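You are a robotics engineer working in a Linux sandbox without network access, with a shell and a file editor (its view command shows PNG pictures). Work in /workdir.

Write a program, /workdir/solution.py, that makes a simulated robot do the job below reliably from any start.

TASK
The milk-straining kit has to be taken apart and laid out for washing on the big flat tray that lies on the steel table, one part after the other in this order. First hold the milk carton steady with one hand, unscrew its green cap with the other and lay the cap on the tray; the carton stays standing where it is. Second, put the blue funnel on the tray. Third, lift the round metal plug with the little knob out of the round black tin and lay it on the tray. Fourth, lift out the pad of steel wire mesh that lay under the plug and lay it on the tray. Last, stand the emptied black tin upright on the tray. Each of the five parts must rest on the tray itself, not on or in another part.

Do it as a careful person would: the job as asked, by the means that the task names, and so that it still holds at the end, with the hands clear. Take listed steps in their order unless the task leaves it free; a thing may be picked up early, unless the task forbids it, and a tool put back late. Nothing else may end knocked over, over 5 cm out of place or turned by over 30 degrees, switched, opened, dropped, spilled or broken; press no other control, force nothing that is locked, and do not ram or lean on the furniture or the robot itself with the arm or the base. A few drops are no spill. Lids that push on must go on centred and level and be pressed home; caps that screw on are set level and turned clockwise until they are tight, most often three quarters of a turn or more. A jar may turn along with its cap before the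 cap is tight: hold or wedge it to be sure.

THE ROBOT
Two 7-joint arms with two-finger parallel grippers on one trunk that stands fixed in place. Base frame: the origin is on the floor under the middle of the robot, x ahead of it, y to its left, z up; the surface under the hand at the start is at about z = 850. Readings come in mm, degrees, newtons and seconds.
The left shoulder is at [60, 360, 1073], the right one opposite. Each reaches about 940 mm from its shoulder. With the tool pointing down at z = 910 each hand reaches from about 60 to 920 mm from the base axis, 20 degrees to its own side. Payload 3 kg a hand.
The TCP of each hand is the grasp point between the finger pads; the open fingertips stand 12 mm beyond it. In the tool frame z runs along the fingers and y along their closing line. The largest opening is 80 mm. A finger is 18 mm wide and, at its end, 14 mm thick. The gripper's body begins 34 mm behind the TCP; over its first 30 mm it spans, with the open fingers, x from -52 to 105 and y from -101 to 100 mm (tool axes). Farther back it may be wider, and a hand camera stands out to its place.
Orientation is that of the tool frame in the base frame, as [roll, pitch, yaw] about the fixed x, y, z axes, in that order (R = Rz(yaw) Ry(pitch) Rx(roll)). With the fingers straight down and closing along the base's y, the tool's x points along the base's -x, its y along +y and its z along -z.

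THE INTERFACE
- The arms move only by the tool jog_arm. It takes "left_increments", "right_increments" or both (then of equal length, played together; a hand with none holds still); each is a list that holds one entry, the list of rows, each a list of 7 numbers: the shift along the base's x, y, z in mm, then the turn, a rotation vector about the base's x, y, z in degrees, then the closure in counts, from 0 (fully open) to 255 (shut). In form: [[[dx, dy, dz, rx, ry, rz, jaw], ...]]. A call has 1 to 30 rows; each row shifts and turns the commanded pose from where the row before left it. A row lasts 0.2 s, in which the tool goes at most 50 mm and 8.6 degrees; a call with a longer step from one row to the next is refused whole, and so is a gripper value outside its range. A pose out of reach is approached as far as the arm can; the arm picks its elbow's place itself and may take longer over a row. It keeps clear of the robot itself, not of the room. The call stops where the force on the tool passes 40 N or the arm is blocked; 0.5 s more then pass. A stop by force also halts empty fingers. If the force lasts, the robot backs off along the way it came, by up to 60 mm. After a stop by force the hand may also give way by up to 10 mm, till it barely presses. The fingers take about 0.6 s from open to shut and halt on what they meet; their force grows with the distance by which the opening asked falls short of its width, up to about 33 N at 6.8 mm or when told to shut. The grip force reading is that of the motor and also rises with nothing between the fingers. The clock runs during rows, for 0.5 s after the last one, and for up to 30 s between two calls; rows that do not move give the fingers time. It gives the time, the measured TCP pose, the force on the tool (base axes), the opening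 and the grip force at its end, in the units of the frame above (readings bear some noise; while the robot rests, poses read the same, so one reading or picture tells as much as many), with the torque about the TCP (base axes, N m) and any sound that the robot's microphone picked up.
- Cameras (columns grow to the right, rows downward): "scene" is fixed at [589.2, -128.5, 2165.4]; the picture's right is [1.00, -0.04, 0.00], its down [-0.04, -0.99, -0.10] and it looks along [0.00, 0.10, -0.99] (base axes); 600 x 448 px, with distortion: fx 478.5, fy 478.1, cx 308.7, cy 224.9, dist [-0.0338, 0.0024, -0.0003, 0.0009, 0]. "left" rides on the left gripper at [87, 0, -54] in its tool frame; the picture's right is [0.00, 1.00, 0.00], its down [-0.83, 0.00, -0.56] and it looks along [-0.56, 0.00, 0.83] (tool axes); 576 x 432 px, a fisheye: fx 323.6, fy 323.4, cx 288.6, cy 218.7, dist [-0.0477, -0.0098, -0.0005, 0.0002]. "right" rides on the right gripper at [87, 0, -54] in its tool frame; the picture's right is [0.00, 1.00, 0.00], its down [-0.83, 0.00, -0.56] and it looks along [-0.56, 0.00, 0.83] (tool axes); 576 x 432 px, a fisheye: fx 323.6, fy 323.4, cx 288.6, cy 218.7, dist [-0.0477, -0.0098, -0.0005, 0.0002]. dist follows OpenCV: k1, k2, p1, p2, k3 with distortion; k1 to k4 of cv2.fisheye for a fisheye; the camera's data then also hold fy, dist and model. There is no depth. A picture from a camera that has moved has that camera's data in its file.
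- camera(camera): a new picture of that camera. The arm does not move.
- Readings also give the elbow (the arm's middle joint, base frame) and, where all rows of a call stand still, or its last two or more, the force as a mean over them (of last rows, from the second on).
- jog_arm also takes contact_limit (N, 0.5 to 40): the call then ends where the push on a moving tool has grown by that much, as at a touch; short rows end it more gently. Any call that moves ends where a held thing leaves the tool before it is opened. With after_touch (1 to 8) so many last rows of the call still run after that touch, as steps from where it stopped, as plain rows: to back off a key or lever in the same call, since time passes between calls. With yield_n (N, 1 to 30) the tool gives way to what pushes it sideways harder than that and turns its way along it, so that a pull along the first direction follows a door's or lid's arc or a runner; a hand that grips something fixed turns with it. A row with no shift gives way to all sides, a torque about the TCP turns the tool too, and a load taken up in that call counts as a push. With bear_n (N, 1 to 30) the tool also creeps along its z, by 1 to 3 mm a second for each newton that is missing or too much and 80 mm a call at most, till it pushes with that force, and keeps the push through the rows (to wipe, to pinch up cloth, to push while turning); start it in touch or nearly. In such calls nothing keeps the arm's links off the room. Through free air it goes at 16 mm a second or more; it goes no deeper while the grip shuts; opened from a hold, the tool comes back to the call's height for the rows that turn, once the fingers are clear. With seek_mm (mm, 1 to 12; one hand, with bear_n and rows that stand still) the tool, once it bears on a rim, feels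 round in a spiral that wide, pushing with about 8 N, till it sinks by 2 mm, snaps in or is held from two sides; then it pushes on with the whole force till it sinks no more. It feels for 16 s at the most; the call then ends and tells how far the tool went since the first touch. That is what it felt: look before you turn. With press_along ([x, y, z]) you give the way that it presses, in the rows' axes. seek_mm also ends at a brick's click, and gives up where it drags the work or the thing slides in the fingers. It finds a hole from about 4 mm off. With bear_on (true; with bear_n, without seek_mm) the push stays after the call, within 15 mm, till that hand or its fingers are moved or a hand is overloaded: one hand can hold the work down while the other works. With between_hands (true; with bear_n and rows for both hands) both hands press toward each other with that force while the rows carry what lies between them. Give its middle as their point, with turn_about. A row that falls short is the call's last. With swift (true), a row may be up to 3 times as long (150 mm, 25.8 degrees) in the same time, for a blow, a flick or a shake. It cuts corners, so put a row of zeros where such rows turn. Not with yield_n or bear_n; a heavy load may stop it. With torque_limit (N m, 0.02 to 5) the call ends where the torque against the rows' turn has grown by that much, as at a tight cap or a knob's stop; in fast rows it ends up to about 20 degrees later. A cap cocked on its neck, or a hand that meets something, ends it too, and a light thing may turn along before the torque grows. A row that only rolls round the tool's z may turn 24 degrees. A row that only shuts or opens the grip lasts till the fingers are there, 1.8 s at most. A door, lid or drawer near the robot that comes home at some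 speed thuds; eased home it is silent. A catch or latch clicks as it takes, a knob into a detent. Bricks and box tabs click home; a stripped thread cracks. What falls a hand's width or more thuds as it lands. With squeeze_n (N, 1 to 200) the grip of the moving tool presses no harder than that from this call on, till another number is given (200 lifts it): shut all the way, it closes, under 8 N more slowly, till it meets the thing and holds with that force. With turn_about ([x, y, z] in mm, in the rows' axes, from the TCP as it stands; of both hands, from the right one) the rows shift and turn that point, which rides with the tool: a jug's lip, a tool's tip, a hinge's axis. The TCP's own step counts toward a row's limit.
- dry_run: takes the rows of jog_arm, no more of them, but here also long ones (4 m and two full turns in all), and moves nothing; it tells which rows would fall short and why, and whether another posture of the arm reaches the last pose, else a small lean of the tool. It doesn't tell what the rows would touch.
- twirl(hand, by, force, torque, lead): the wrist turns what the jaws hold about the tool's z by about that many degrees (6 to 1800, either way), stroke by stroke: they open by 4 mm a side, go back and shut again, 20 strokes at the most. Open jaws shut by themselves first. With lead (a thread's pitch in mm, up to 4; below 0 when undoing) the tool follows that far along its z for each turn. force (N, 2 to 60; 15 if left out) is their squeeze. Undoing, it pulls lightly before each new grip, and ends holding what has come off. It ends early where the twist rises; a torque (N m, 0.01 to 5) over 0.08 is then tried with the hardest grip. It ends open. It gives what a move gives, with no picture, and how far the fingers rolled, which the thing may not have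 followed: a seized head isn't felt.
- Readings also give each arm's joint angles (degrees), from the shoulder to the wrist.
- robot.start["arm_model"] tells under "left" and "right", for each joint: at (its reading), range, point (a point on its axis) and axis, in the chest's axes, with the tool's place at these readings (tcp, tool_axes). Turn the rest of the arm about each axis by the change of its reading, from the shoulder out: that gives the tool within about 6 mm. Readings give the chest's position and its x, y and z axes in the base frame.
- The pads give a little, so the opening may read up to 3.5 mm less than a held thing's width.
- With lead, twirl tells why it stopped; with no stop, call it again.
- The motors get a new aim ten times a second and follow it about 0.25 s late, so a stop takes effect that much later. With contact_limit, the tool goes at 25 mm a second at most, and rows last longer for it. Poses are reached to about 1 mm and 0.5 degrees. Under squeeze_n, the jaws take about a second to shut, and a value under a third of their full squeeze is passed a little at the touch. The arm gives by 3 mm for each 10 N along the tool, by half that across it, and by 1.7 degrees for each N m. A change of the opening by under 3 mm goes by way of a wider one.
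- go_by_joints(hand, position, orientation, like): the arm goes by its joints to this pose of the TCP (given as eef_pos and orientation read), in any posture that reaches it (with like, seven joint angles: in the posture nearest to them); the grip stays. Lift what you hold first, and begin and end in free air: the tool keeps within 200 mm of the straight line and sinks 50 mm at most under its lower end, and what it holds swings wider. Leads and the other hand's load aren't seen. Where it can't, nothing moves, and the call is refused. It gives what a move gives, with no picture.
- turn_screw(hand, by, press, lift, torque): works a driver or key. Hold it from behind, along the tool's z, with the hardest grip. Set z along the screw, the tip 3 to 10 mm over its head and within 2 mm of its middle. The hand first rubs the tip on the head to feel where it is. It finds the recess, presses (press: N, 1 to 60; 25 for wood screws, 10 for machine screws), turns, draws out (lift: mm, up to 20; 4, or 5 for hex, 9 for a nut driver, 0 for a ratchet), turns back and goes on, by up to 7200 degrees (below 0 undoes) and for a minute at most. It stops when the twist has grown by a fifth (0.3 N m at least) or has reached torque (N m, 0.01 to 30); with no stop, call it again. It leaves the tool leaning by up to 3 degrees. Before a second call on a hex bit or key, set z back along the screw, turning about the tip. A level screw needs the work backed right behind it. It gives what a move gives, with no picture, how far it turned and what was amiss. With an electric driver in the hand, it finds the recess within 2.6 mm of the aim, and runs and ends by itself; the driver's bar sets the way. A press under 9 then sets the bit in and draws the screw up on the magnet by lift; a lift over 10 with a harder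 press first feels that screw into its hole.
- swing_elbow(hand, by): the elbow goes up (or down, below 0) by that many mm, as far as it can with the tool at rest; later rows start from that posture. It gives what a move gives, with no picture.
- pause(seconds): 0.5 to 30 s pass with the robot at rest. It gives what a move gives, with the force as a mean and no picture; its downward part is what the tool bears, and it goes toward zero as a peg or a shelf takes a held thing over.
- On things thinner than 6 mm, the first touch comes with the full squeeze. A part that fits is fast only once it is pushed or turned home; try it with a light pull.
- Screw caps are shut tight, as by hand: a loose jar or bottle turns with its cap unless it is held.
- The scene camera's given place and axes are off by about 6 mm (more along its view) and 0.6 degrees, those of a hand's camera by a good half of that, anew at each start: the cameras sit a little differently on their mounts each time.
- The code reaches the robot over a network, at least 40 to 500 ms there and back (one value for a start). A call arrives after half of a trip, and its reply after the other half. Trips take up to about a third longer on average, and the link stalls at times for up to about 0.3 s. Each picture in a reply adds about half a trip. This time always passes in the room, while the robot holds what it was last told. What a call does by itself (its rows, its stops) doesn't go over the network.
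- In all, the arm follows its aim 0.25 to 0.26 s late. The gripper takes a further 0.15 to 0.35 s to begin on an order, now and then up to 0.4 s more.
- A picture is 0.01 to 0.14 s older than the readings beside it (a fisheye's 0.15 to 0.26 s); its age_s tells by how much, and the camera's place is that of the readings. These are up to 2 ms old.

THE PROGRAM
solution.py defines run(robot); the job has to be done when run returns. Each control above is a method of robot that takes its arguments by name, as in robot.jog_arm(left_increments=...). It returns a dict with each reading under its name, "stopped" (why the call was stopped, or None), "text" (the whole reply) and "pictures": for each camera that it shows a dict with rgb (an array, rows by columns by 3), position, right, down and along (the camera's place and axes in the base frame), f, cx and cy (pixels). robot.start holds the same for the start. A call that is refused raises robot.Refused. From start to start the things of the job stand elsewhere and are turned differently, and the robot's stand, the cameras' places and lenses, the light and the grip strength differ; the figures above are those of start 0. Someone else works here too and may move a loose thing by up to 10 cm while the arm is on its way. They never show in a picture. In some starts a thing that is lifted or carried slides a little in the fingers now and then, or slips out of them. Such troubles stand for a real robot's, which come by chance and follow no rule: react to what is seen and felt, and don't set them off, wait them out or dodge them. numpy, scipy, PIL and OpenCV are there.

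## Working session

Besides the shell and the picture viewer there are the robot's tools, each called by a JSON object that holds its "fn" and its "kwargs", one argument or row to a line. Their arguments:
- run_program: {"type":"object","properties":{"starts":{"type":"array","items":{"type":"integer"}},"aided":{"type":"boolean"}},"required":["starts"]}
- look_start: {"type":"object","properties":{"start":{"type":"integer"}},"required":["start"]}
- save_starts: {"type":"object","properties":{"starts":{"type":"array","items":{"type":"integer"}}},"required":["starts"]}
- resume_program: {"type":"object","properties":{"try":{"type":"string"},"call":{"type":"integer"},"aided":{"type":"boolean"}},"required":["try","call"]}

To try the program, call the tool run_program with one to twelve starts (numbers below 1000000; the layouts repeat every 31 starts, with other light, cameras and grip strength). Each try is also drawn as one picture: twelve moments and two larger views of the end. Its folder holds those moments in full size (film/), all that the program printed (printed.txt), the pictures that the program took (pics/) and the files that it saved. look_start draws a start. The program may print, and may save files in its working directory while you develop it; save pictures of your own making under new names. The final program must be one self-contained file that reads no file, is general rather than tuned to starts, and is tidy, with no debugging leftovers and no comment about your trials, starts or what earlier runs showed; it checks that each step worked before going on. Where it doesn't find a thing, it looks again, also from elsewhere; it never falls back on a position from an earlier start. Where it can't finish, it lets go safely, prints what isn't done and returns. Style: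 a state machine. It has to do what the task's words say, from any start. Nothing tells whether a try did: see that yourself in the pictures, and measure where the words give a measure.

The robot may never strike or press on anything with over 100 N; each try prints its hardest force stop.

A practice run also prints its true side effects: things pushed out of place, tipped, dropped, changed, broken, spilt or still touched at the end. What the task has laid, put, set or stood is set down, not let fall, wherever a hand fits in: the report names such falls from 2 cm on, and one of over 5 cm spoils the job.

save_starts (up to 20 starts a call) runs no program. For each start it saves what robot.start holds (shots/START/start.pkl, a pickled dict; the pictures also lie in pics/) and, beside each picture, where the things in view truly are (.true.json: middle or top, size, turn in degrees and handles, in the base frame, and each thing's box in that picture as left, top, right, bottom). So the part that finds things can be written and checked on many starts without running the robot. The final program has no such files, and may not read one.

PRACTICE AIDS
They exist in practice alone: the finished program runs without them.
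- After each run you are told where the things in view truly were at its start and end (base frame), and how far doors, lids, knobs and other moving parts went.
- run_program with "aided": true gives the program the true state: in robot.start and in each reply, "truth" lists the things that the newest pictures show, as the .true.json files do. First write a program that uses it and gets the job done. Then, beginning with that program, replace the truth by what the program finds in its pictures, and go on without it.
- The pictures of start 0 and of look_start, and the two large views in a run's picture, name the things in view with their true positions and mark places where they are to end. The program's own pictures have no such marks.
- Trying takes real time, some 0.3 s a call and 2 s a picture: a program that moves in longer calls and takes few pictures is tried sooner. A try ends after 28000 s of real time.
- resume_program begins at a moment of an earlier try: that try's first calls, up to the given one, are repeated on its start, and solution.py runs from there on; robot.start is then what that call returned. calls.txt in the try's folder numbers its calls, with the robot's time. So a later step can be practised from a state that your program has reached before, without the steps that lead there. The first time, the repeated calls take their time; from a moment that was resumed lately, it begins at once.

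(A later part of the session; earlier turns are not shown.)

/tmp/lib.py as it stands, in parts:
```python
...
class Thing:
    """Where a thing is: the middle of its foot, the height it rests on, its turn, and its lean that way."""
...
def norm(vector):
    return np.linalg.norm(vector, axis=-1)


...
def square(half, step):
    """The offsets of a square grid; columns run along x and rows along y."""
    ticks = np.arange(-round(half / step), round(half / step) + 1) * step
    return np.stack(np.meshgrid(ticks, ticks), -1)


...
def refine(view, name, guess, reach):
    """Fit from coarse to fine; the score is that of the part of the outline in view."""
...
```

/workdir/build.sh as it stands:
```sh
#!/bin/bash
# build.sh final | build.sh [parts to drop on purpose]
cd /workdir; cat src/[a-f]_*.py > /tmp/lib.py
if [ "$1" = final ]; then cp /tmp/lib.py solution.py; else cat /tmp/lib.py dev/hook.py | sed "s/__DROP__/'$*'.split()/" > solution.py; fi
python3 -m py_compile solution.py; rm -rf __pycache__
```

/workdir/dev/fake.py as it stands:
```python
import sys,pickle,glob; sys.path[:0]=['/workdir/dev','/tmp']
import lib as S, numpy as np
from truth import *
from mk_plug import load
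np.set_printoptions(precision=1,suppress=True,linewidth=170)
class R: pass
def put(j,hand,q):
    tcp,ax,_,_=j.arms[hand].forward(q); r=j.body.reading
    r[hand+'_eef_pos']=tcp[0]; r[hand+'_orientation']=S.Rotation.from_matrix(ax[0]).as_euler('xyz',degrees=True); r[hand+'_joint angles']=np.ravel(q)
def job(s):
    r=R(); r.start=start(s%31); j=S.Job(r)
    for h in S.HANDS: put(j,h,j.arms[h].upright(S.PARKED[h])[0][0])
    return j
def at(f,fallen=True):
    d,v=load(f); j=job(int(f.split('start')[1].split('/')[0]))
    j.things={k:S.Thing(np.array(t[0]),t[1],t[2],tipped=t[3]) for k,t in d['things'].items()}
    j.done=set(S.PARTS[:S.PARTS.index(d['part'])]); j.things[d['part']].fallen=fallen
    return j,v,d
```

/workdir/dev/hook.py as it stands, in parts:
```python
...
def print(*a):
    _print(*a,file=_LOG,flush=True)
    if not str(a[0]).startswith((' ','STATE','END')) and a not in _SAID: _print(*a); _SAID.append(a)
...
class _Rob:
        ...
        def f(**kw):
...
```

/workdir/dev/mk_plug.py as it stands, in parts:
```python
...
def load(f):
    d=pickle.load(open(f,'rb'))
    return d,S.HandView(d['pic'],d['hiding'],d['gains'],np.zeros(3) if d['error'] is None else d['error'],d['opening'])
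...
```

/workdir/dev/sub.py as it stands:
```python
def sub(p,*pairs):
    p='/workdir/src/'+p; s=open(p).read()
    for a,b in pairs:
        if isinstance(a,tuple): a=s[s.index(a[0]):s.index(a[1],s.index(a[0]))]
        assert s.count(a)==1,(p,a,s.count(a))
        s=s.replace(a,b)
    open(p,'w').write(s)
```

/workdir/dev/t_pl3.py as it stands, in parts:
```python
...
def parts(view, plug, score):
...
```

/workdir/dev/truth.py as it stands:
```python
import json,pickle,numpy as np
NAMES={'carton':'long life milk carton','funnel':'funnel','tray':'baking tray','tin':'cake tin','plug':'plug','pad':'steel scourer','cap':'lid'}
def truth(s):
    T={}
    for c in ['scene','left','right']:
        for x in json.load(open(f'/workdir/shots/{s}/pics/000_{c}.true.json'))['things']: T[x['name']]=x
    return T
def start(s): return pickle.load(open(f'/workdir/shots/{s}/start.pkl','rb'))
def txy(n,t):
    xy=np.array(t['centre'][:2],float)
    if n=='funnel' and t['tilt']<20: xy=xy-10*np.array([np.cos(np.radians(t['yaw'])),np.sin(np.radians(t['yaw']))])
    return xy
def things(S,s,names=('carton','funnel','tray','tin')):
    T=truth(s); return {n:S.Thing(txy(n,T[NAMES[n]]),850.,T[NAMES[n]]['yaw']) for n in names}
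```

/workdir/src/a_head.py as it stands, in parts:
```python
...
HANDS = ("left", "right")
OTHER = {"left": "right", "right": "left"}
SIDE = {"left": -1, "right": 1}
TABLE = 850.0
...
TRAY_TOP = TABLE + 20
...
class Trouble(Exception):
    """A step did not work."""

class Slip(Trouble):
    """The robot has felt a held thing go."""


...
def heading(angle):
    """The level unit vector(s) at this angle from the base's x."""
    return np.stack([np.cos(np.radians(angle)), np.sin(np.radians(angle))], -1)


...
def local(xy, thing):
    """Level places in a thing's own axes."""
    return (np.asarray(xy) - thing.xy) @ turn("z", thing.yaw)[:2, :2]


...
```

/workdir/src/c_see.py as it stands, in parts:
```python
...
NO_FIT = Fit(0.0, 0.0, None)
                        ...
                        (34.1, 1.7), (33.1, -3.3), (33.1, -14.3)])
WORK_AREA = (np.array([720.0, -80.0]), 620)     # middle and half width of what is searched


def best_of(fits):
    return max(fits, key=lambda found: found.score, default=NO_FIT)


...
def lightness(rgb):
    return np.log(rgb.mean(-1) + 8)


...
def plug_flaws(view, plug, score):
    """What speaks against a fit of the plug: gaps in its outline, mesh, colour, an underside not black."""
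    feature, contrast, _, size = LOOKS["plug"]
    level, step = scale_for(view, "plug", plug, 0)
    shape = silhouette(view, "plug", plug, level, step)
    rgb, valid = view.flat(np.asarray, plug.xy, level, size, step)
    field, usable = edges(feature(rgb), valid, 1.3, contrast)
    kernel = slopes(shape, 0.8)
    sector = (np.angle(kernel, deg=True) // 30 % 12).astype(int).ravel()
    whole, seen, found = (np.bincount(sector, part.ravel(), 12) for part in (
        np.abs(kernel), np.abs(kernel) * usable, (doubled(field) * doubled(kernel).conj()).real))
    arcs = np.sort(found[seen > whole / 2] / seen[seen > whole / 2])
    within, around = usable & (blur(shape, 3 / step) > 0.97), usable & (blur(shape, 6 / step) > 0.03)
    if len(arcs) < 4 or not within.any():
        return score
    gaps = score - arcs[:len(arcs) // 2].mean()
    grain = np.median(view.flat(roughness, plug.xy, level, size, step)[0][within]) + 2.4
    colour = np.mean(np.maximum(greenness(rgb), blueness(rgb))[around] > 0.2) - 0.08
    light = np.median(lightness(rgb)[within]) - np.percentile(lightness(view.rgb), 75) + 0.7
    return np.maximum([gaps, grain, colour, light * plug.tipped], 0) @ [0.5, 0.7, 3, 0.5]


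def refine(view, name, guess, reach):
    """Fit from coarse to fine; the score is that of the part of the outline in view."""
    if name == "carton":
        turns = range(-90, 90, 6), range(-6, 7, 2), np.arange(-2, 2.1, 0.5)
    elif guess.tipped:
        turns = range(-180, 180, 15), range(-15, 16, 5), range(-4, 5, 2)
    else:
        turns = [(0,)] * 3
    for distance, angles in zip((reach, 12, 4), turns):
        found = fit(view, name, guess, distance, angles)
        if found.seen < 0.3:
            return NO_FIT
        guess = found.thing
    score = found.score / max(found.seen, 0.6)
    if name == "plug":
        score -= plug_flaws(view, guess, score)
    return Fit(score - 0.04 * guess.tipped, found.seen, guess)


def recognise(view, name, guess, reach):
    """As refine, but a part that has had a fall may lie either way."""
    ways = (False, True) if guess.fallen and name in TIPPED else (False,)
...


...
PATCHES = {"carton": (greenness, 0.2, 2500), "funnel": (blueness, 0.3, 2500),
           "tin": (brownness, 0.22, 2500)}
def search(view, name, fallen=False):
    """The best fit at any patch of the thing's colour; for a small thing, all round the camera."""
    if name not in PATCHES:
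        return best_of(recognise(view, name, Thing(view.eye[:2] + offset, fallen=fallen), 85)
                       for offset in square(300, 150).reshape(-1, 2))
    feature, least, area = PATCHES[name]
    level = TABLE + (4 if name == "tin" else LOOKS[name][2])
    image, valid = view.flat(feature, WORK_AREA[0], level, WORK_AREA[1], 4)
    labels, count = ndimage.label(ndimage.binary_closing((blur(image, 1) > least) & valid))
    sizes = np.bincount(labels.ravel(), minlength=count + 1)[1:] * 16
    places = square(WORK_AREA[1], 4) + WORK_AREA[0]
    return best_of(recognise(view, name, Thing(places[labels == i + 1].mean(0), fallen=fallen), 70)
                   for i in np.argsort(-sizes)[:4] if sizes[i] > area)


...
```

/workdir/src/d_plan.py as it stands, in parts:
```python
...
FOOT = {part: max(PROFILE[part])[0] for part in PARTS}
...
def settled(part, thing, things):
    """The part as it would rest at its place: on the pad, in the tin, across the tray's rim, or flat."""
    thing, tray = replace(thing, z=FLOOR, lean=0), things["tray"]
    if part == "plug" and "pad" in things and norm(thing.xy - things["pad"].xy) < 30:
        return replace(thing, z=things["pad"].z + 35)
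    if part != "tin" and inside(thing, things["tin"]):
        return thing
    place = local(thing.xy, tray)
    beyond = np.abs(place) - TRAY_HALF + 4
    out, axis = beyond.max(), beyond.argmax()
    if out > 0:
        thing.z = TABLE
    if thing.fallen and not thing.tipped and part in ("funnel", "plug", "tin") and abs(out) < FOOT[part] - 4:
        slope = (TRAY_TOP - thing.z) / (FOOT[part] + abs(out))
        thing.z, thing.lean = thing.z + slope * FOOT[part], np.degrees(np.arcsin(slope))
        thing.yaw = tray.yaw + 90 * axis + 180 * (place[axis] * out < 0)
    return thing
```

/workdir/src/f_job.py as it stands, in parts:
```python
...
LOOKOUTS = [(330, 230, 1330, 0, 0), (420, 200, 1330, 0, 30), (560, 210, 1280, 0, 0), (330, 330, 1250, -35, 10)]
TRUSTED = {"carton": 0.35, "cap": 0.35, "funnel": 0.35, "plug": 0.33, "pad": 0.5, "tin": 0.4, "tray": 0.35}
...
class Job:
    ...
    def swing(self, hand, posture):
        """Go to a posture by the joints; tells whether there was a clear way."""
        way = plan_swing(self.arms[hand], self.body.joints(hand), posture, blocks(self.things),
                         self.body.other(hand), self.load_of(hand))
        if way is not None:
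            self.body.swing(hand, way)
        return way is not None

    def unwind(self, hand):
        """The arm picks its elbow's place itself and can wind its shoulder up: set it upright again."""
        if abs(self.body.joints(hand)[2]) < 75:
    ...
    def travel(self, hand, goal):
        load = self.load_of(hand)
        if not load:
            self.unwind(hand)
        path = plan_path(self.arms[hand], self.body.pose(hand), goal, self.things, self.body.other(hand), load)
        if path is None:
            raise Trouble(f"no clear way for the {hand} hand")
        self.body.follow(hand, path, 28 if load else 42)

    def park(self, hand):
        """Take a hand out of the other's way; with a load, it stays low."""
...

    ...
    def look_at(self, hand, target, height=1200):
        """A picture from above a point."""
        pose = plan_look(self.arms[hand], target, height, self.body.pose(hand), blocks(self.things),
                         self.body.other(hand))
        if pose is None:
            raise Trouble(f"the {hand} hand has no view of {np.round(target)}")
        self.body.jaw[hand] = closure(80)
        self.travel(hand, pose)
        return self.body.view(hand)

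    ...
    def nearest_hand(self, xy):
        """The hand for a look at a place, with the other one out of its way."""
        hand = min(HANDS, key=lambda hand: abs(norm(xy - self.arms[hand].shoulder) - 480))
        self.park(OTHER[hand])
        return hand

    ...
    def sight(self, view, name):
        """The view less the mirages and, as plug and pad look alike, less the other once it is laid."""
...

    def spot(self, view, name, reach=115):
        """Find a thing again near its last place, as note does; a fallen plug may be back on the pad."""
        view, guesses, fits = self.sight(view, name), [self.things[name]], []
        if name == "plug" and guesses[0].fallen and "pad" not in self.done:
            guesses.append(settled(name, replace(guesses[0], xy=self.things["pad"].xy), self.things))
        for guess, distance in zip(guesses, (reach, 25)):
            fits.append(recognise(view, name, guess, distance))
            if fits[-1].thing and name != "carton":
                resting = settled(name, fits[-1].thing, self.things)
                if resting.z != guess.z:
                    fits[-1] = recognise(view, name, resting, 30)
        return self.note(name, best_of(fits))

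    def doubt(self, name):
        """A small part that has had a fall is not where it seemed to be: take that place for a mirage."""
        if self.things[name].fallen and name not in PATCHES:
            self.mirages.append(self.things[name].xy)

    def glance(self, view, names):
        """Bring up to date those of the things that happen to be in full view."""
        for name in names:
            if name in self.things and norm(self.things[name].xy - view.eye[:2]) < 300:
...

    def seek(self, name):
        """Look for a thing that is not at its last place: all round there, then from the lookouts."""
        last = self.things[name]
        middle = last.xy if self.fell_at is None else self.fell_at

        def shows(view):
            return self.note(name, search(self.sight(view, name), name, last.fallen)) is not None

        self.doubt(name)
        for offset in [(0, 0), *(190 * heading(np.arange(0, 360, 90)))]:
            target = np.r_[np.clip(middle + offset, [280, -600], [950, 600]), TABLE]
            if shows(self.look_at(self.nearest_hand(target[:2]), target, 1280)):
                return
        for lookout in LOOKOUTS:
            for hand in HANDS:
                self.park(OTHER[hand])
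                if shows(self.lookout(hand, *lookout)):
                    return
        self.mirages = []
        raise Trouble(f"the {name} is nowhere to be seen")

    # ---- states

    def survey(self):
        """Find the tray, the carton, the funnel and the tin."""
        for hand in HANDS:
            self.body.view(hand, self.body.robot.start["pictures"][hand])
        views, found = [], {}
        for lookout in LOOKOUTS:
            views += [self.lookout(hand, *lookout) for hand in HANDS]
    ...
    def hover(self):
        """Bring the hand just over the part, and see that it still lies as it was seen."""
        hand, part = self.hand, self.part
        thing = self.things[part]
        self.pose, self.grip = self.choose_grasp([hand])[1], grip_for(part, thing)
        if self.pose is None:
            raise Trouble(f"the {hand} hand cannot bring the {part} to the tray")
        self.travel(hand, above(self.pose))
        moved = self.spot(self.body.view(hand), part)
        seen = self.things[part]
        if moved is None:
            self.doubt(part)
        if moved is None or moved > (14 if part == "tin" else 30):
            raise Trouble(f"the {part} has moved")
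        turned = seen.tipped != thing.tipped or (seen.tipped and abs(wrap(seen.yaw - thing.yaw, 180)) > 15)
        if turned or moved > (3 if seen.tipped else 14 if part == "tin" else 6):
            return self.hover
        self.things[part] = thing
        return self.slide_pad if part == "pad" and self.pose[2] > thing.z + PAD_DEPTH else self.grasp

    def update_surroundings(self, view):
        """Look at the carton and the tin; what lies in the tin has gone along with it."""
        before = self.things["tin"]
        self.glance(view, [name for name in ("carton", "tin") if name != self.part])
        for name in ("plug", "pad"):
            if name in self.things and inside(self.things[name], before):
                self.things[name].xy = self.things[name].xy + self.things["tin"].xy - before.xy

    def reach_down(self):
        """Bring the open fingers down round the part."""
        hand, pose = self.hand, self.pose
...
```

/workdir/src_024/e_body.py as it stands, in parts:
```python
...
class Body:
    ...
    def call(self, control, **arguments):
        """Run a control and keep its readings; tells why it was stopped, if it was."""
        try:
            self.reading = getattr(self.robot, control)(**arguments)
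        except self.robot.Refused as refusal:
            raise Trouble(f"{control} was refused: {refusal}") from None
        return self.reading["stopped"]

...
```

```bash
cd /workdir/dev && cat > mk_plug2.py <<'EOF'
import sys,pickle,glob,zlib; sys.path[:0]=['/workdir/dev','/tmp']
import lib as S, numpy as np
from mk_plug import load
from t_pl3 import parts
from multiprocessing import Pool
S.plug_flaws=lambda *a:0
def work(f):
    try: d,v=load(f)
    except Exception as e: return []
    T=d['truth']; out=[]
    if 'plug' not in T: return []
    t=T['plug']; xy=np.array(t['centre'][:2],float); z=t['centre'][2]-13.3; tipped=t['tilt']>90
    pad=np.array(T['pad']['centre'][:2],float) if 'pad' in T else np.zeros(2)
    if np.linalg.norm(xy-v.eye[:2])<330 and v.eye[2]>z+80:
        g=S.Thing(xy,(854 if z>851.5 else 850) if tipped else z,tipped=tipped)
        fit=S.refine(v,'plug',g,12)
        if fit.thing: out.append(dict(f=f,true=True,fit=fit,p=parts(v,fit.thing,fit.score),tilt=t['tilt'],err=np.linalg.norm(fit.thing.xy-xy),eye=v.eye,pad=np.linalg.norm(fit.thing.xy-pad)))
    if v.eye[2]>1150 and zlib.crc32(f.encode())%3==0:
        got=[]
        for off in S.square(300,150).reshape(-1,2):
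            for tp in (False,True):
                fit=S.refine(v,'plug',S.Thing(v.eye[:2]+off,tipped=tp),85)
                if fit.thing and fit.score>0.36 and np.linalg.norm(fit.thing.xy-xy)>60 and all(np.linalg.norm(fit.thing.xy-a)>10 or b!=tp for a,b in got):
                    got.append((fit.thing.xy,tp)); out.append(dict(f=f,true=False,fit=fit,p=parts(v,fit.thing,fit.score),eye=v.eye,pad=np.linalg.norm(fit.thing.xy-pad)))
    return out
if __name__=='__main__':
    fs=sorted(glob.glob('/workdir/runs/02*/v*.pkl'))
    fs=[f for f in fs if any(k in f for k in('plug','_pad'))]
    print(len(fs),flush=True)
    with Pool(2) as p: R=sum(p.map(work,fs,8),[])
    pickle.dump(R,open('/workdir/dev/plugs2.pkl','wb')); print(sum(r['true'] for r in R),len(R))
EOF
export OMP_NUM_THREADS=1 OPENBLAS_NUM_THREADS=1; time python3 mk_plug2.py
```

```text
619
437 1334
real	2m36.194s
user	4m32.960s
sys	0m31.658s
```

```bash
cd /workdir/dev && cat > t_pl4.py <<'EOF'
from fake import *
R=[r for r in pickle.load(open('plugs2.pkl','rb')) if r['p'] is not None]
np.set_printoptions(precision=2)
def stat(name,fn):
    out={}
    for r in R:
        fit=r['fit']
        if r['true'] and (r['err']>10 or fit.seen<.8): continue
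        s=fit.score-fn(r['p'],fit.thing.tipped)
        k=('true',fit.thing.tipped,'') if r['true'] else ('false',fit.thing.tipped,'pad' if r['pad']<40 else 'part' if fit.seen<.8 else '')
        out.setdefault(k,[]).append(s)
    print(name)
    for k,v in sorted(out.items()):
        v=np.array(v); print('  ',k,len(v),'over .33: %d'%(v>.33).sum(),'over .4: %d'%(v>.4).sum(),np.percentile(v,[0,5,25,50,75,95,100]))
P=lambda x:max(x,0)
stat('now',lambda p,t:.5*P(p[0])+.7*P(p[1])+3*P(p[3])+.5*P(p[4])*t)
stat('no light',lambda p,t:.5*P(p[0])+.7*P(p[1])+3*P(p[3]))
stat('cap',lambda p,t:.5*P(p[0])+min(.7*P(p[1]),.18)+3*P(p[3]))
stat('none',lambda p,t:.5*P(p[0])+3*P(p[3]))
stat('thr',lambda p,t:.5*P(p[0])+1.0*P(p[2]-.45)+min(.7*P(p[1]),.12)+3*P(p[3]))
for k in (True,False):
  print(k,[np.percentile([r['p'][i] for r in R if (r['true'] if k else not r['true'] and r['pad']<40)],[0,5,25,50,75,95,100]) for i in (1,2)])
EOF
python3 t_pl4.py
```

```text
now
   ('false', False, '') 137 over .33: 5 over .4: 1 [-1.96 -1.36 -0.21  0.21  0.28  0.31  0.53]
   ('false', False, 'pad') 42 over .33: 1 over .4: 1 [-0.34 -0.26 -0.04  0.04  0.13  0.24  0.58]
   ('false', False, 'part') 74 over .33: 8 over .4: 1 [-2.01 -1.8  -1.36  0.15  0.25  0.36  0.4 ]
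   ('false', True, '') 527 over .33: 18 over .4: 3 [-2.18 -1.92 -0.56 -0.2   0.13  0.31  0.46]
   ('false', True, 'pad') 36 over .33: 0 over .4: 0 [-0.38 -0.14 -0.08  0.01  0.16  0.23  0.26]
   ('false', True, 'part') 78 over .33: 4 over .4: 3 [-1.91 -1.87 -0.65 -0.12  0.13  0.33  0.45]
   ('true', False, '') 343 over .33: 321 over .4: 293 [-0.24  0.32  0.45  0.55  0.71  0.9   0.92]
   ('true', True, '') 38 over .33: 11 over .4: 5 [-0.43 -0.35  0.05  0.2   0.34  0.45  0.57]
no light
   ('false', False, '') 137 over .33: 5 over .4: 1 [-1.96 -1.36 -0.21  0.21  0.28  0.31  0.53]
   ('false', False, 'pad') 42 over .33: 1 over .4: 1 [-0.34 -0.26 -0.04  0.04  0.13  0.24  0.58]
   ('false', False, 'part') 74 over .33: 8 over .4: 1 [-2.01 -1.8  -1.36  0.15  0.25  0.36  0.4 ]
   ('false', True, '') 527 over .33: 28 over .4: 3 [-2.09 -1.89 -0.41  0.07  0.22  0.34  0.46]
   ('false', True, 'pad') 36 over .33: 0 over .4: 0 [-0.28 -0.13 -0.05  0.02  0.17  0.25  0.26]
   ('false', True, 'part') 78 over .33: 13 over .4: 7 [-1.89 -1.85 -0.54  0.09  0.28  0.43  0.59]
   ('true', False, '') 343 over .33: 321 over .4: 293 [-0.24  0.32  0.45  0.55  0.71  0.9   0.92]
   ('true', True, '') 38 over .33: 24 over .4: 17 [-0.05  0.04  0.29  0.38  0.49  0.57  0.58]
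cap
   ('false', False, '') 137 over .33: 5 over .4: 1 [-1.96 -1.15 -0.21  0.21  0.28  0.31  0.53]
   ('false', False, 'pad') 42 over .33: 1 over .4: 1 [0.06 0.07 0.1  0.15 0.22 0.28 0.58]
   ('false', False, 'part') 74 over .33: 9 over .4: 1 [-2.01 -1.8  -1.36  0.19  0.27  0.37  0.4 ]
   ('false', True, '') 527 over .33: 28 over .4: 3 [-2.09 -1.89 -0.26  0.08  0.22  0.34  0.46]
   ('false', True, 'pad') 36 over .33: 1 over .4: 0 [0.08 0.13 0.16 0.18 0.25 0.3  0.33]
   ('false', True, 'part') 78 over .33: 14 over .4: 7 [-1.89 -1.85 -0.5   0.19  0.29  0.43  0.59]
   ('true', False, '') 343 over .33: 323 over .4: 294 [0.04 0.33 0.45 0.55 0.71 0.9  0.92]
   ('true', True, '') 38 over .33: 32 over .4: 20 [0.21 0.29 0.36 0.4  0.49 0.57 0.58]
none
   ('false', False, '') 137 over .33: 12 over .4: 2 [-1.96 -0.97 -0.16  0.24  0.29  0.35  0.54]
   ('false', False, 'pad') 42 over .33: 22 over .4: 9 [0.24 0.25 0.28 0.33 0.38 0.46 0.58]
   ('false', False, 'part') 74 over .33: 16 over .4: 5 [-2.01 -1.8  -1.36  0.22  0.29  0.44  0.56]
   ('false', True, '') 527 over .33: 30 over .4: 3 [-2.09 -1.89 -0.17  0.16  0.24  0.34  0.46]
   ('false', True, 'pad') 36 over .33: 29 over .4: 10 [0.26 0.31 0.34 0.36 0.41 0.48 0.51]
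   ('false', True, 'part') 78 over .33: 27 over .4: 15 [-1.89 -1.85 -0.46  0.26  0.39  0.49  0.59]
   ('true', False, '') 343 over .33: 323 over .4: 299 [0.16 0.33 0.46 0.56 0.72 0.9  0.92]
   ('true', True, '') 38 over .33: 36 over .4: 31 [0.31 0.35 0.43 0.52 0.56 0.6  0.61]
thr
   ('false', False, '') 137 over .33: 5 over .4: 1 [-1.96 -1.09 -0.2   0.23  0.28  0.31  0.53]
   ('false', False, 'pad') 42 over .33: 6 over .4: 1 [0.01 0.12 0.16 0.21 0.26 0.34 0.58]
   ('false', False, 'part') 74 over .33: 10 over .4: 1 [-2.01 -1.8  -1.36  0.2   0.25  0.36  0.4 ]
   ('false', True, '') 527 over .33: 28 over .4: 3 [-2.09 -1.89 -0.3   0.1   0.22  0.34  0.46]
   ('false', True, 'pad') 36 over .33: 4 over .4: 0 [0.1  0.18 0.22 0.23 0.28 0.35 0.39]
   ('false', True, 'part') 78 over .33: 17 over .4: 8 [-1.89 -1.85 -0.49  0.2   0.31  0.43  0.59]
   ('true', False, '') 343 over .33: 323 over .4: 295 [0.1  0.33 0.45 0.55 0.71 0.9  0.92]
   ('true', True, '') 38 over .33: 33 over .4: 25 [0.21 0.27 0.38 0.43 0.5  0.57 0.58]
True [array([-0.94, -0.46, -0.33, -0.17, -0.05,  0.37,  1.15]), array([-1.06, -0.74, -0.66, -0.51, -0.38,  0.08,  0.95])]
False [array([-0.42,  0.2 ,  0.32,  0.45,  0.56,  0.77,  0.86]), array([-0.51, -0.19,  0.09,  0.18,  0.3 ,  0.48,  0.57])]
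```

```bash
cd /workdir/dev && grep -n -B8 -m1 'refused' ../runs/025_start48/log.txt | grep -v ' fit ' | cut -c1-420; grep -v ' fit ' ../runs/025_start48/log.txt | grep -B14 -m1 refused | cut -c1-200
```

```text
895-     see plug 0.11 seen 1.00 [137.8 300.5] z 850 yaw -24.0  err [-234.2   42.5] 
896-  164 t=390.0 jog2 r [ 234.3  397.4 1110.6] F [ 0.  -0.1 -0.3] w 80.0 0.0 q [-89 -57 124  44  74  98  84]  
897:pick (plug): go_by_joints was refused: it found no way there; nothing moved
     see plug 0.24 seen 1.00 [379.9  56. ] z 850 yaw 0.0  err [   7.9 -202. ] 
  155 t=366.9 jog30 r [ 380.  -520.  1300.1] F [ 0.1 -0.3  1.5] w 80.0 0.1 q [-11 -38 -14 121   2  90 -62]  
  156 t=367.9 jog2 r [ 380.1 -519.9 1300. ] F [-1.   0.9 -0.1] w 80.0 0.1 q [-11 -38 -14 121   2  90 -62]  
  157 t=371.8 jog16 l [ 562.8   90.9 1200.9] F [ 0.3  0.5 -1.1] w 79.8 0.0 q [ 53  17 -29  77   3 106 -17]  
     see plug 0.25 seen 1.00 [598.8 136.1] z 850 yaw 0.0  err [ 226.8 -121.9] 
  159 t=377.1 jog11 l [ 377.  285. 1203.] F [0.1 0.4 0. ] w 79.8 0.0 q [ 53 -35 -26 126 -17 104  -6]  
     see plug 0.37 seen 0.32 [190.7 418. ] z 850 yaw -24.0 tipped err [-181.3  160. ] 
pick (plug): the plug was not where it had been
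STATE recover plug cpu 58
STATE pick plug cpu 58
  161 t=382.3 jog11 l [ 380.   520.6 1299.1] F [0.2 0.4 0.3] w 79.8 0.1 q [ 46 -61 -39 118 -30 101 -28]  
  162 t=388.4 jog27 r [ 234.3  397.4 1110.5] F [ 0.7 -0.2  0.6] w 80.0 0.0 q [-89 -57 124  44  74  98  84]  
     see plug 0.11 seen 1.00 [137.8 300.5] z 850 yaw -24.0  err [-234.2   42.5] 
  164 t=390.0 jog2 r [ 234.3  397.4 1110.6] F [ 0.  -0.1 -0.3] w 80.0 0.0 q [-89 -57 124  44  74  98  84]  
pick (plug): go_by_joints was refused: it found no way there; nothing moved
```

```bash
cd /workdir && cp -r src src_025 && cat > /tmp/ed.py <<'EOF'
import sys; sys.path.insert(0,'/workdir/dev')
from sub import sub
sub('a_head.py',
('''class Slip(Trouble):''','''class NoWay(Trouble):
    """A motion could not be planned or was refused; nothing has moved."""


class Slip(Trouble):'''))
sub('c_see.py',
('''    """What speaks against a fit of the plug: gaps in its outline, mesh, colour, an underside not black."""''',
 '''    """What speaks against a fit of the plug: gaps in its outline, the grain of mesh, colour."""'''),
(('''    light = np.median(lightness(rgb)[within])''','''

def refine'''),'''    return np.clip([gaps, grain, colour], 0, [1, 0.26, 1]) @ [0.5, 0.7, 3]
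'''),
('''WORK_AREA = (np.array([720.0, -80.0]), 620)     # middle and half width of what is searched
''','''WORK_AREA = (np.array([720.0, -80.0]), 620)     # middle and half width of what is searched
WITHIN_REACH = np.array([[240, -640], [960, 640]])     # opposite corners of what the hands can get at
'''),
(('''        return best_of(recognise(view, name, Thing(view.eye[:2] + offset''','''    feature, least, area = PATCHES'''),
'''        fits = [recognise(view, name, Thing(view.eye[:2] + offset, fallen=fallen), 85)
                for offset in square(300, 150).reshape(-1, 2)]
        return best_of(found for found in fits
                       if found.seen > 0.75 and np.allclose(found.thing.xy, found.thing.xy.clip(*WITHIN_REACH)))
'''))
sub('d_plan.py',
('''    if thing.fallen and not thing.tipped and part in ("funnel", "plug", "tin") and abs(out) < FOOT[part] - 4:
''','''    if thing.fallen and not thing.tipped and part in ("funnel", "plug", "tin") and abs(out) < FOOT[part] - 4:
        if out < 0 and norm(beyond) < FOOT[part] - 4:      # level, across a corner
            return replace(thing, z=TRAY_TOP)
'''))
sub('e_body.py',
('''            raise Trouble(f"{control} was refused''','''            raise NoWay(f"{control} was refused'''))
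sub('f_job.py',
('''        if way is not None:
            self.body.swing(hand, way)
        return way is not None
''','''        if way is not None:
            with suppress(NoWay):
                self.body.swing(hand, way)
                return True
        return False
'''),
('''raise Trouble(f"no clear way for''','''raise NoWay(f"no clear way for'''),
('''raise Trouble(f"the {hand} hand has no view''','''raise NoWay(f"the {hand} hand has no view'''),
('''        hand = min(HANDS, key=lambda hand: abs(norm(xy - self.arms[hand].shoulder) - 480))
''','''        hand = min(HANDS, key=lambda hand: abs(norm(xy - self.arms[hand].shoulder) - 480)
                   + 2 * max(SIDE[hand] * xy[1] - 300, 0))
'''),
(('''        """Find a thing again near its last place''','''    def doubt'''),
'''        """Find a thing again near its last place, as note does; a fallen plug may be back on the pad."""
        view, last = self.sight(view, name), self.things[name]

        def near(guess, distance):
            found = recognise(view, name, guess, distance)
            if found.thing is None or name == "carton":
                return found
            resting = settled(name, found.thing, self.things)
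            return found if resting.z == guess.z else recognise(view, name, resting, 20)

        found = near(last, reach)
        if last.fallen:
            if name == "plug" and "pad" not in self.done:
                found = best_of([found, near(settled(name, replace(last, xy=self.things["pad"].xy), self.things), 25)])
            stayed = near(last, 15)
            if stayed.score > max(found.score - 0.15, TRUSTED[name]):
                found = stayed
        return self.note(name, found)

'''),
(('''    def seek(self, name):''','''    # ---- states'''),
'''    def views_round(self, middle):
        """Pictures of a place and its surroundings, then of the whole table, as far as they can be taken."""
        for offset in [(0, 0), *(190 * heading(np.arange(0, 360, 90)))]:
            target = np.r_[np.clip(middle + offset, *(WITHIN_REACH + [[40], [-40]])), TABLE]
            with suppress(NoWay):
                yield self.look_at(self.nearest_hand(target[:2]), target, 1280)
        for lookout in LOOKOUTS:
            for hand in HANDS:
                with suppress(NoWay):
                    self.park(OTHER[hand])
                    yield self.lookout(hand, *lookout)

    def seek(self, name):
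        """Look for a thing that is not at its last place; a weak fit counts only after several looks."""
        last, found = self.things[name], NO_FIT
        self.doubt(name)
        for count, view in enumerate(self.views_round(last.xy if self.fell_at is None else self.fell_at)):
            found = best_of([found, search(self.sight(view, name), name, last.fallen)])
            if found.score >= TRUSTED[name] + 0.1 * (count < 4):
                self.note(name, found)
                return
        self.mirages = []
        raise Trouble(f"the {name} is nowhere to be seen")

'''))
EOF
python3 /tmp/ed.py && ./build.sh && cd dev && cat t_fall.py | head -30; cat > t_spot.py <<'EOF'
from fake import *
for pat in ('025_start43/v1[0-4]*plug.pkl','025_start45/v1[0-3]*plug.pkl','025_start48/v1[01]*plug.pkl','025_start32/v1[0-2]*plug.pkl'):
  for f in sorted(glob.glob('/workdir/runs/'+pat))[:7]:
    j,v,d=at(f); t=d['truth']['plug']; xy=np.array(t['centre'][:2],float)
    if np.linalg.norm(xy-v.eye[:2])>330: continue
    j.things['plug']=S.settled('plug',S.Thing(xy+[3,-2],fallen=True),j.things)
    z0=j.things['plug'].z
    note=j.note; j.note=lambda n,found:(print(f[18:],t['centre'],t['tilt'],'z0 %.0f'%z0,'%.2f'%found.score,found.thing and (found.thing.xy-xy,round(found.thing.z),found.thing.tipped),S.local(xy,j.things['tray'])-0),note(n,found))
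    j.spot(v,'plug')
EOF
python3 t_spot.py
```

```text
from fake import *
for run,pat in (('024_start30','*pick_plug'),('024_start35','*pick_plug'),('024_start45','*pick_plug'),('024_start32','*pick_cap'),('024_start43','*pick_funnel'),('024_start34','*pick_funnel'),('024_start38','*pick_plug')):
    fs=sorted(glob.glob(f'/workdir/runs/{run}/v{pat}.pkl'))
    for f in fs[1:3] if 'cap' not in pat else fs[:2]:
        j,v,d=at(f); p=d['part']; t=d['truth'][p]
        sc=[]; note=j.note; j.note=lambda n,fd:(sc.append(fd.score),note(n,fd))[1]
        m=j.spot(v,p); th=j.things[p]
        print(run,f[-24:],'score %.2f'%sc[0],'moved',m and round(m),th.xy-txy(p,t),'z %.0f lean %.0f yaw %.0f'%(th.z,th.lean,th.yaw),th.tipped,'| true z',t['centre'][2],'tilt',t['tilt'],'->',*j.choose_grasp())
start43/v101_l_pick_plug.pkl [688.0, 179.0, 883.0] 0 z0 867 0.49 (array([-0.8, -0.5]), 870, False) [267.9 190.1]
start43/v103_l_pick_plug.pkl [688.0, 179.0, 883.0] 0 z0 867 0.45 (array([-0.8, -0.9]), 870, False) [267.9 190.1]
start43/v105_l_pick_plug.pkl [688.0, 179.0, 883.0] 0 z0 867 0.38 (array([  1.7, -10.8]), 854, False) [267.9 190.1]
start43/v107_l_pick_plug.pkl [688.0, 179.0, 883.0] 0 z0 867 0.49 (array([-4.2,  8.1]), 850, False) [267.9 190.1]
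start43/v109_l_pick_plug.pkl [688.0, 179.0, 883.0] 0 z0 867 0.37 (array([-309.3,   55.1]), 889, False) [267.9 190.1]
start43/v111_l_pick_plug.pkl [688.0, 179.0, 883.0] 0 z0 867 0.51 (array([-0.8, -0.7]), 870, False) [267.9 190.1]
start43/v113_l_pick_plug.pkl [688.0, 179.0, 883.0] 0 z0 867 0.48 (array([  1.5, -10.9]), 854, False) [267.9 190.1]
start45/v104_l_pick_plug.pkl [621.0, 223.0, 883.0] 0 z0 870 0.52 (array([-2. , -1.1]), 870, False) [287.  178.4]
start45/v106_l_pick_plug.pkl [621.0, 223.0, 883.0] 0 z0 870 0.52 (array([-1.3, -0.9]), 870, False) [287.  178.4]
start45/v108_l_hover_plug.pkl [621.0, 223.0, 883.0] 0 z0 870 0.37 (array([-0.1, -1.8]), 870, False) [287.  178.4]
start45/v111_l_pick_plug.pkl [621.0, 223.0, 883.0] 0 z0 870 0.45 (array([-1.6, -2.2]), 870, False) [287.  178.4]
start45/v113_l_pick_plug.pkl [621.0, 223.0, 883.0] 0 z0 870 0.40 (array([-1.4, -3.8]), 870, False) [287.  178.4]
start45/v115_l_pick_plug.pkl [621.0, 223.0, 883.0] 0 z0 870 0.42 (array([-0.2, -3.1]), 870, False) [287.  178.4]
start45/v117_l_hover_plug.pkl [621.0, 223.0, 883.0] 0 z0 870 0.28 (array([-3.8,  4.1]), 870, False) [287.  178.4]
start48/v107_l_pick_plug.pkl [372.0, 258.0, 871.0] 139 z0 889 0.24 (array([ -9.8, -18.5]), 889, True) [-470.1  311.8]
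start48/v110_r_pick_plug.pkl [372.0, 258.0, 871.0] 139 z0 889 0.28 (array([-11.5, -15.2]), 889, True) [-470.1  311.8]
start48/v113_l_pick_plug.pkl [372.0, 258.0, 871.0] 139 z0 889 0.22 (array([-17.3, -70.5]), 854, False) [-470.1  311.8]
start48/v115_l_pick_plug.pkl [372.0, 258.0, 871.0] 139 z0 889 0.14 (array([18.2, 56.4]), 854, True) [-470.1  311.8]
start48/v118_r_pick_plug.pkl [372.0, 258.0, 871.0] 139 z0 889 0.17 (array([-15., -11.]), 889, False) [-470.1  311.8]
start32/v109_r_pick_plug.pkl [522.0, 21.0, 863.0] 180 z0 864 0.46 (array([3.2, 9.2]), 850, False) [ 298.5 -213.7]
start32/v111_r_pick_plug.pkl [522.0, 21.0, 863.0] 180 z0 864 0.50 (array([-0.6, -0.2]), 850, True) [ 298.5 -213.7]
start32/v113_r_pick_plug.pkl [522.0, 21.0, 863.0] 180 z0 864 0.41 (array([-3.3,  2.6]), 850, True) [ 298.5 -213.7]
start32/v116_l_pick_plug.pkl [522.0, 21.0, 863.0] 180 z0 864 0.47 (array([ 1.5, -0.5]), 863, False) [ 298.5 -213.7]
start32/v118_l_hover_plug.pkl [522.0, 21.0, 863.0] 180 z0 864 0.38 (array([-0.9,  7. ]), 861, False) [ 298.5 -213.7]
start32/v120_l_hover_plug.pkl [522.0, 21.0, 863.0] 180 z0 864 0.54 (array([6.8, 0.7]), 850, False) [ 298.5 -213.7]
start32/v122_l_hover_plug.pkl [522.0, 21.0, 863.0] 180 z0 864 0.50 (array([ 2.9, -1.9]), 864, False) [ 298.5 -213.7]
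```

```bash
cd /workdir && cat > /tmp/ed.py <<'EOF'
import sys; sys.path.insert(0,'/workdir/dev')
from sub import sub
sub('d_plan.py',
('''norm(beyond) < FOOT[part] - 4:      # level''','''norm(beyond) < FOOT[part] + 2:      # level'''),
('''    if part == "plug" and "pad" in things and norm(''','''    if part == "plug" and not thing.tipped and "pad" in things and norm('''))
sub('f_job.py',
('''                self.things[name].xy = self.things[name].xy + self.things["tin"].xy - before.xy
''','''                self.things[name].xy = self.things[name].xy + self.things["tin"].xy - before.xy
        if self.part == "plug" and self.things["plug"].fallen:       # it may have knocked the pad aside
            self.glance(view, ["pad"])
'''),
('''        if turned or moved > (3 if seen.tipped else 14 if part == "tin" else 6):''',
'''        if turned or moved > (3 if seen.tipped else 14 if part == "tin" else 10 if seen.fallen else 6):'''))
EOF
python3 /tmp/ed.py && ./build.sh && cd dev && sed -i "s/    j.things\['plug'\]=S.settled/    j.glance(v,['pad']); j.things['plug']=S.settled/" t_spot.py && python3 t_spot.py | grep -E 'start4[38]'
```

```text
start43/v101_l_pick_plug.pkl [688.0, 179.0, 883.0] 0 z0 870 0.50 (array([-0.7, -0.6]), 870, False) [267.9 190.1]
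start43/v103_l_pick_plug.pkl [688.0, 179.0, 883.0] 0 z0 870 0.44 (array([-0.8, -0.7]), 870, False) [267.9 190.1]
start43/v105_l_pick_plug.pkl [688.0, 179.0, 883.0] 0 z0 870 0.37 (array([ 0.6, -1.7]), 870, False) [267.9 190.1]
start43/v107_l_pick_plug.pkl [688.0, 179.0, 883.0] 0 z0 870 0.53 (array([-10.7,   8. ]), 865, False) [267.9 190.1]
start43/v109_l_pick_plug.pkl [688.0, 179.0, 883.0] 0 z0 870 0.33 (array([1.3, 4. ]), 870, False) [267.9 190.1]
start43/v111_l_pick_plug.pkl [688.0, 179.0, 883.0] 0 z0 870 0.48 (array([-1. , -0.6]), 870, False) [267.9 190.1]
start43/v113_l_pick_plug.pkl [688.0, 179.0, 883.0] 0 z0 870 0.47 (array([ 0.4, -1.6]), 870, False) [267.9 190.1]
start48/v107_l_pick_plug.pkl [372.0, 258.0, 871.0] 139 z0 889 0.40 (array([-4.9, -2.7]), 854, True) [-470.1  311.8]
start48/v110_r_pick_plug.pkl [372.0, 258.0, 871.0] 139 z0 889 0.35 (array([-7. , -2.2]), 854, True) [-470.1  311.8]
start48/v113_l_pick_plug.pkl [372.0, 258.0, 871.0] 139 z0 889 0.22 (array([-17.3, -70.5]), 854, False) [-470.1  311.8]
start48/v115_l_pick_plug.pkl [372.0, 258.0, 871.0] 139 z0 854 0.36 (array([-4.9, -4.7]), 854, True) [-470.1  311.8]
start48/v118_r_pick_plug.pkl [372.0, 258.0, 871.0] 139 z0 854 0.55 (array([-3.9, -2.4]), 854, True) [-470.1  311.8]
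```

```bash
cd /workdir && ./build.sh cap funnel plug pad tin
```

```text
(no output)
```

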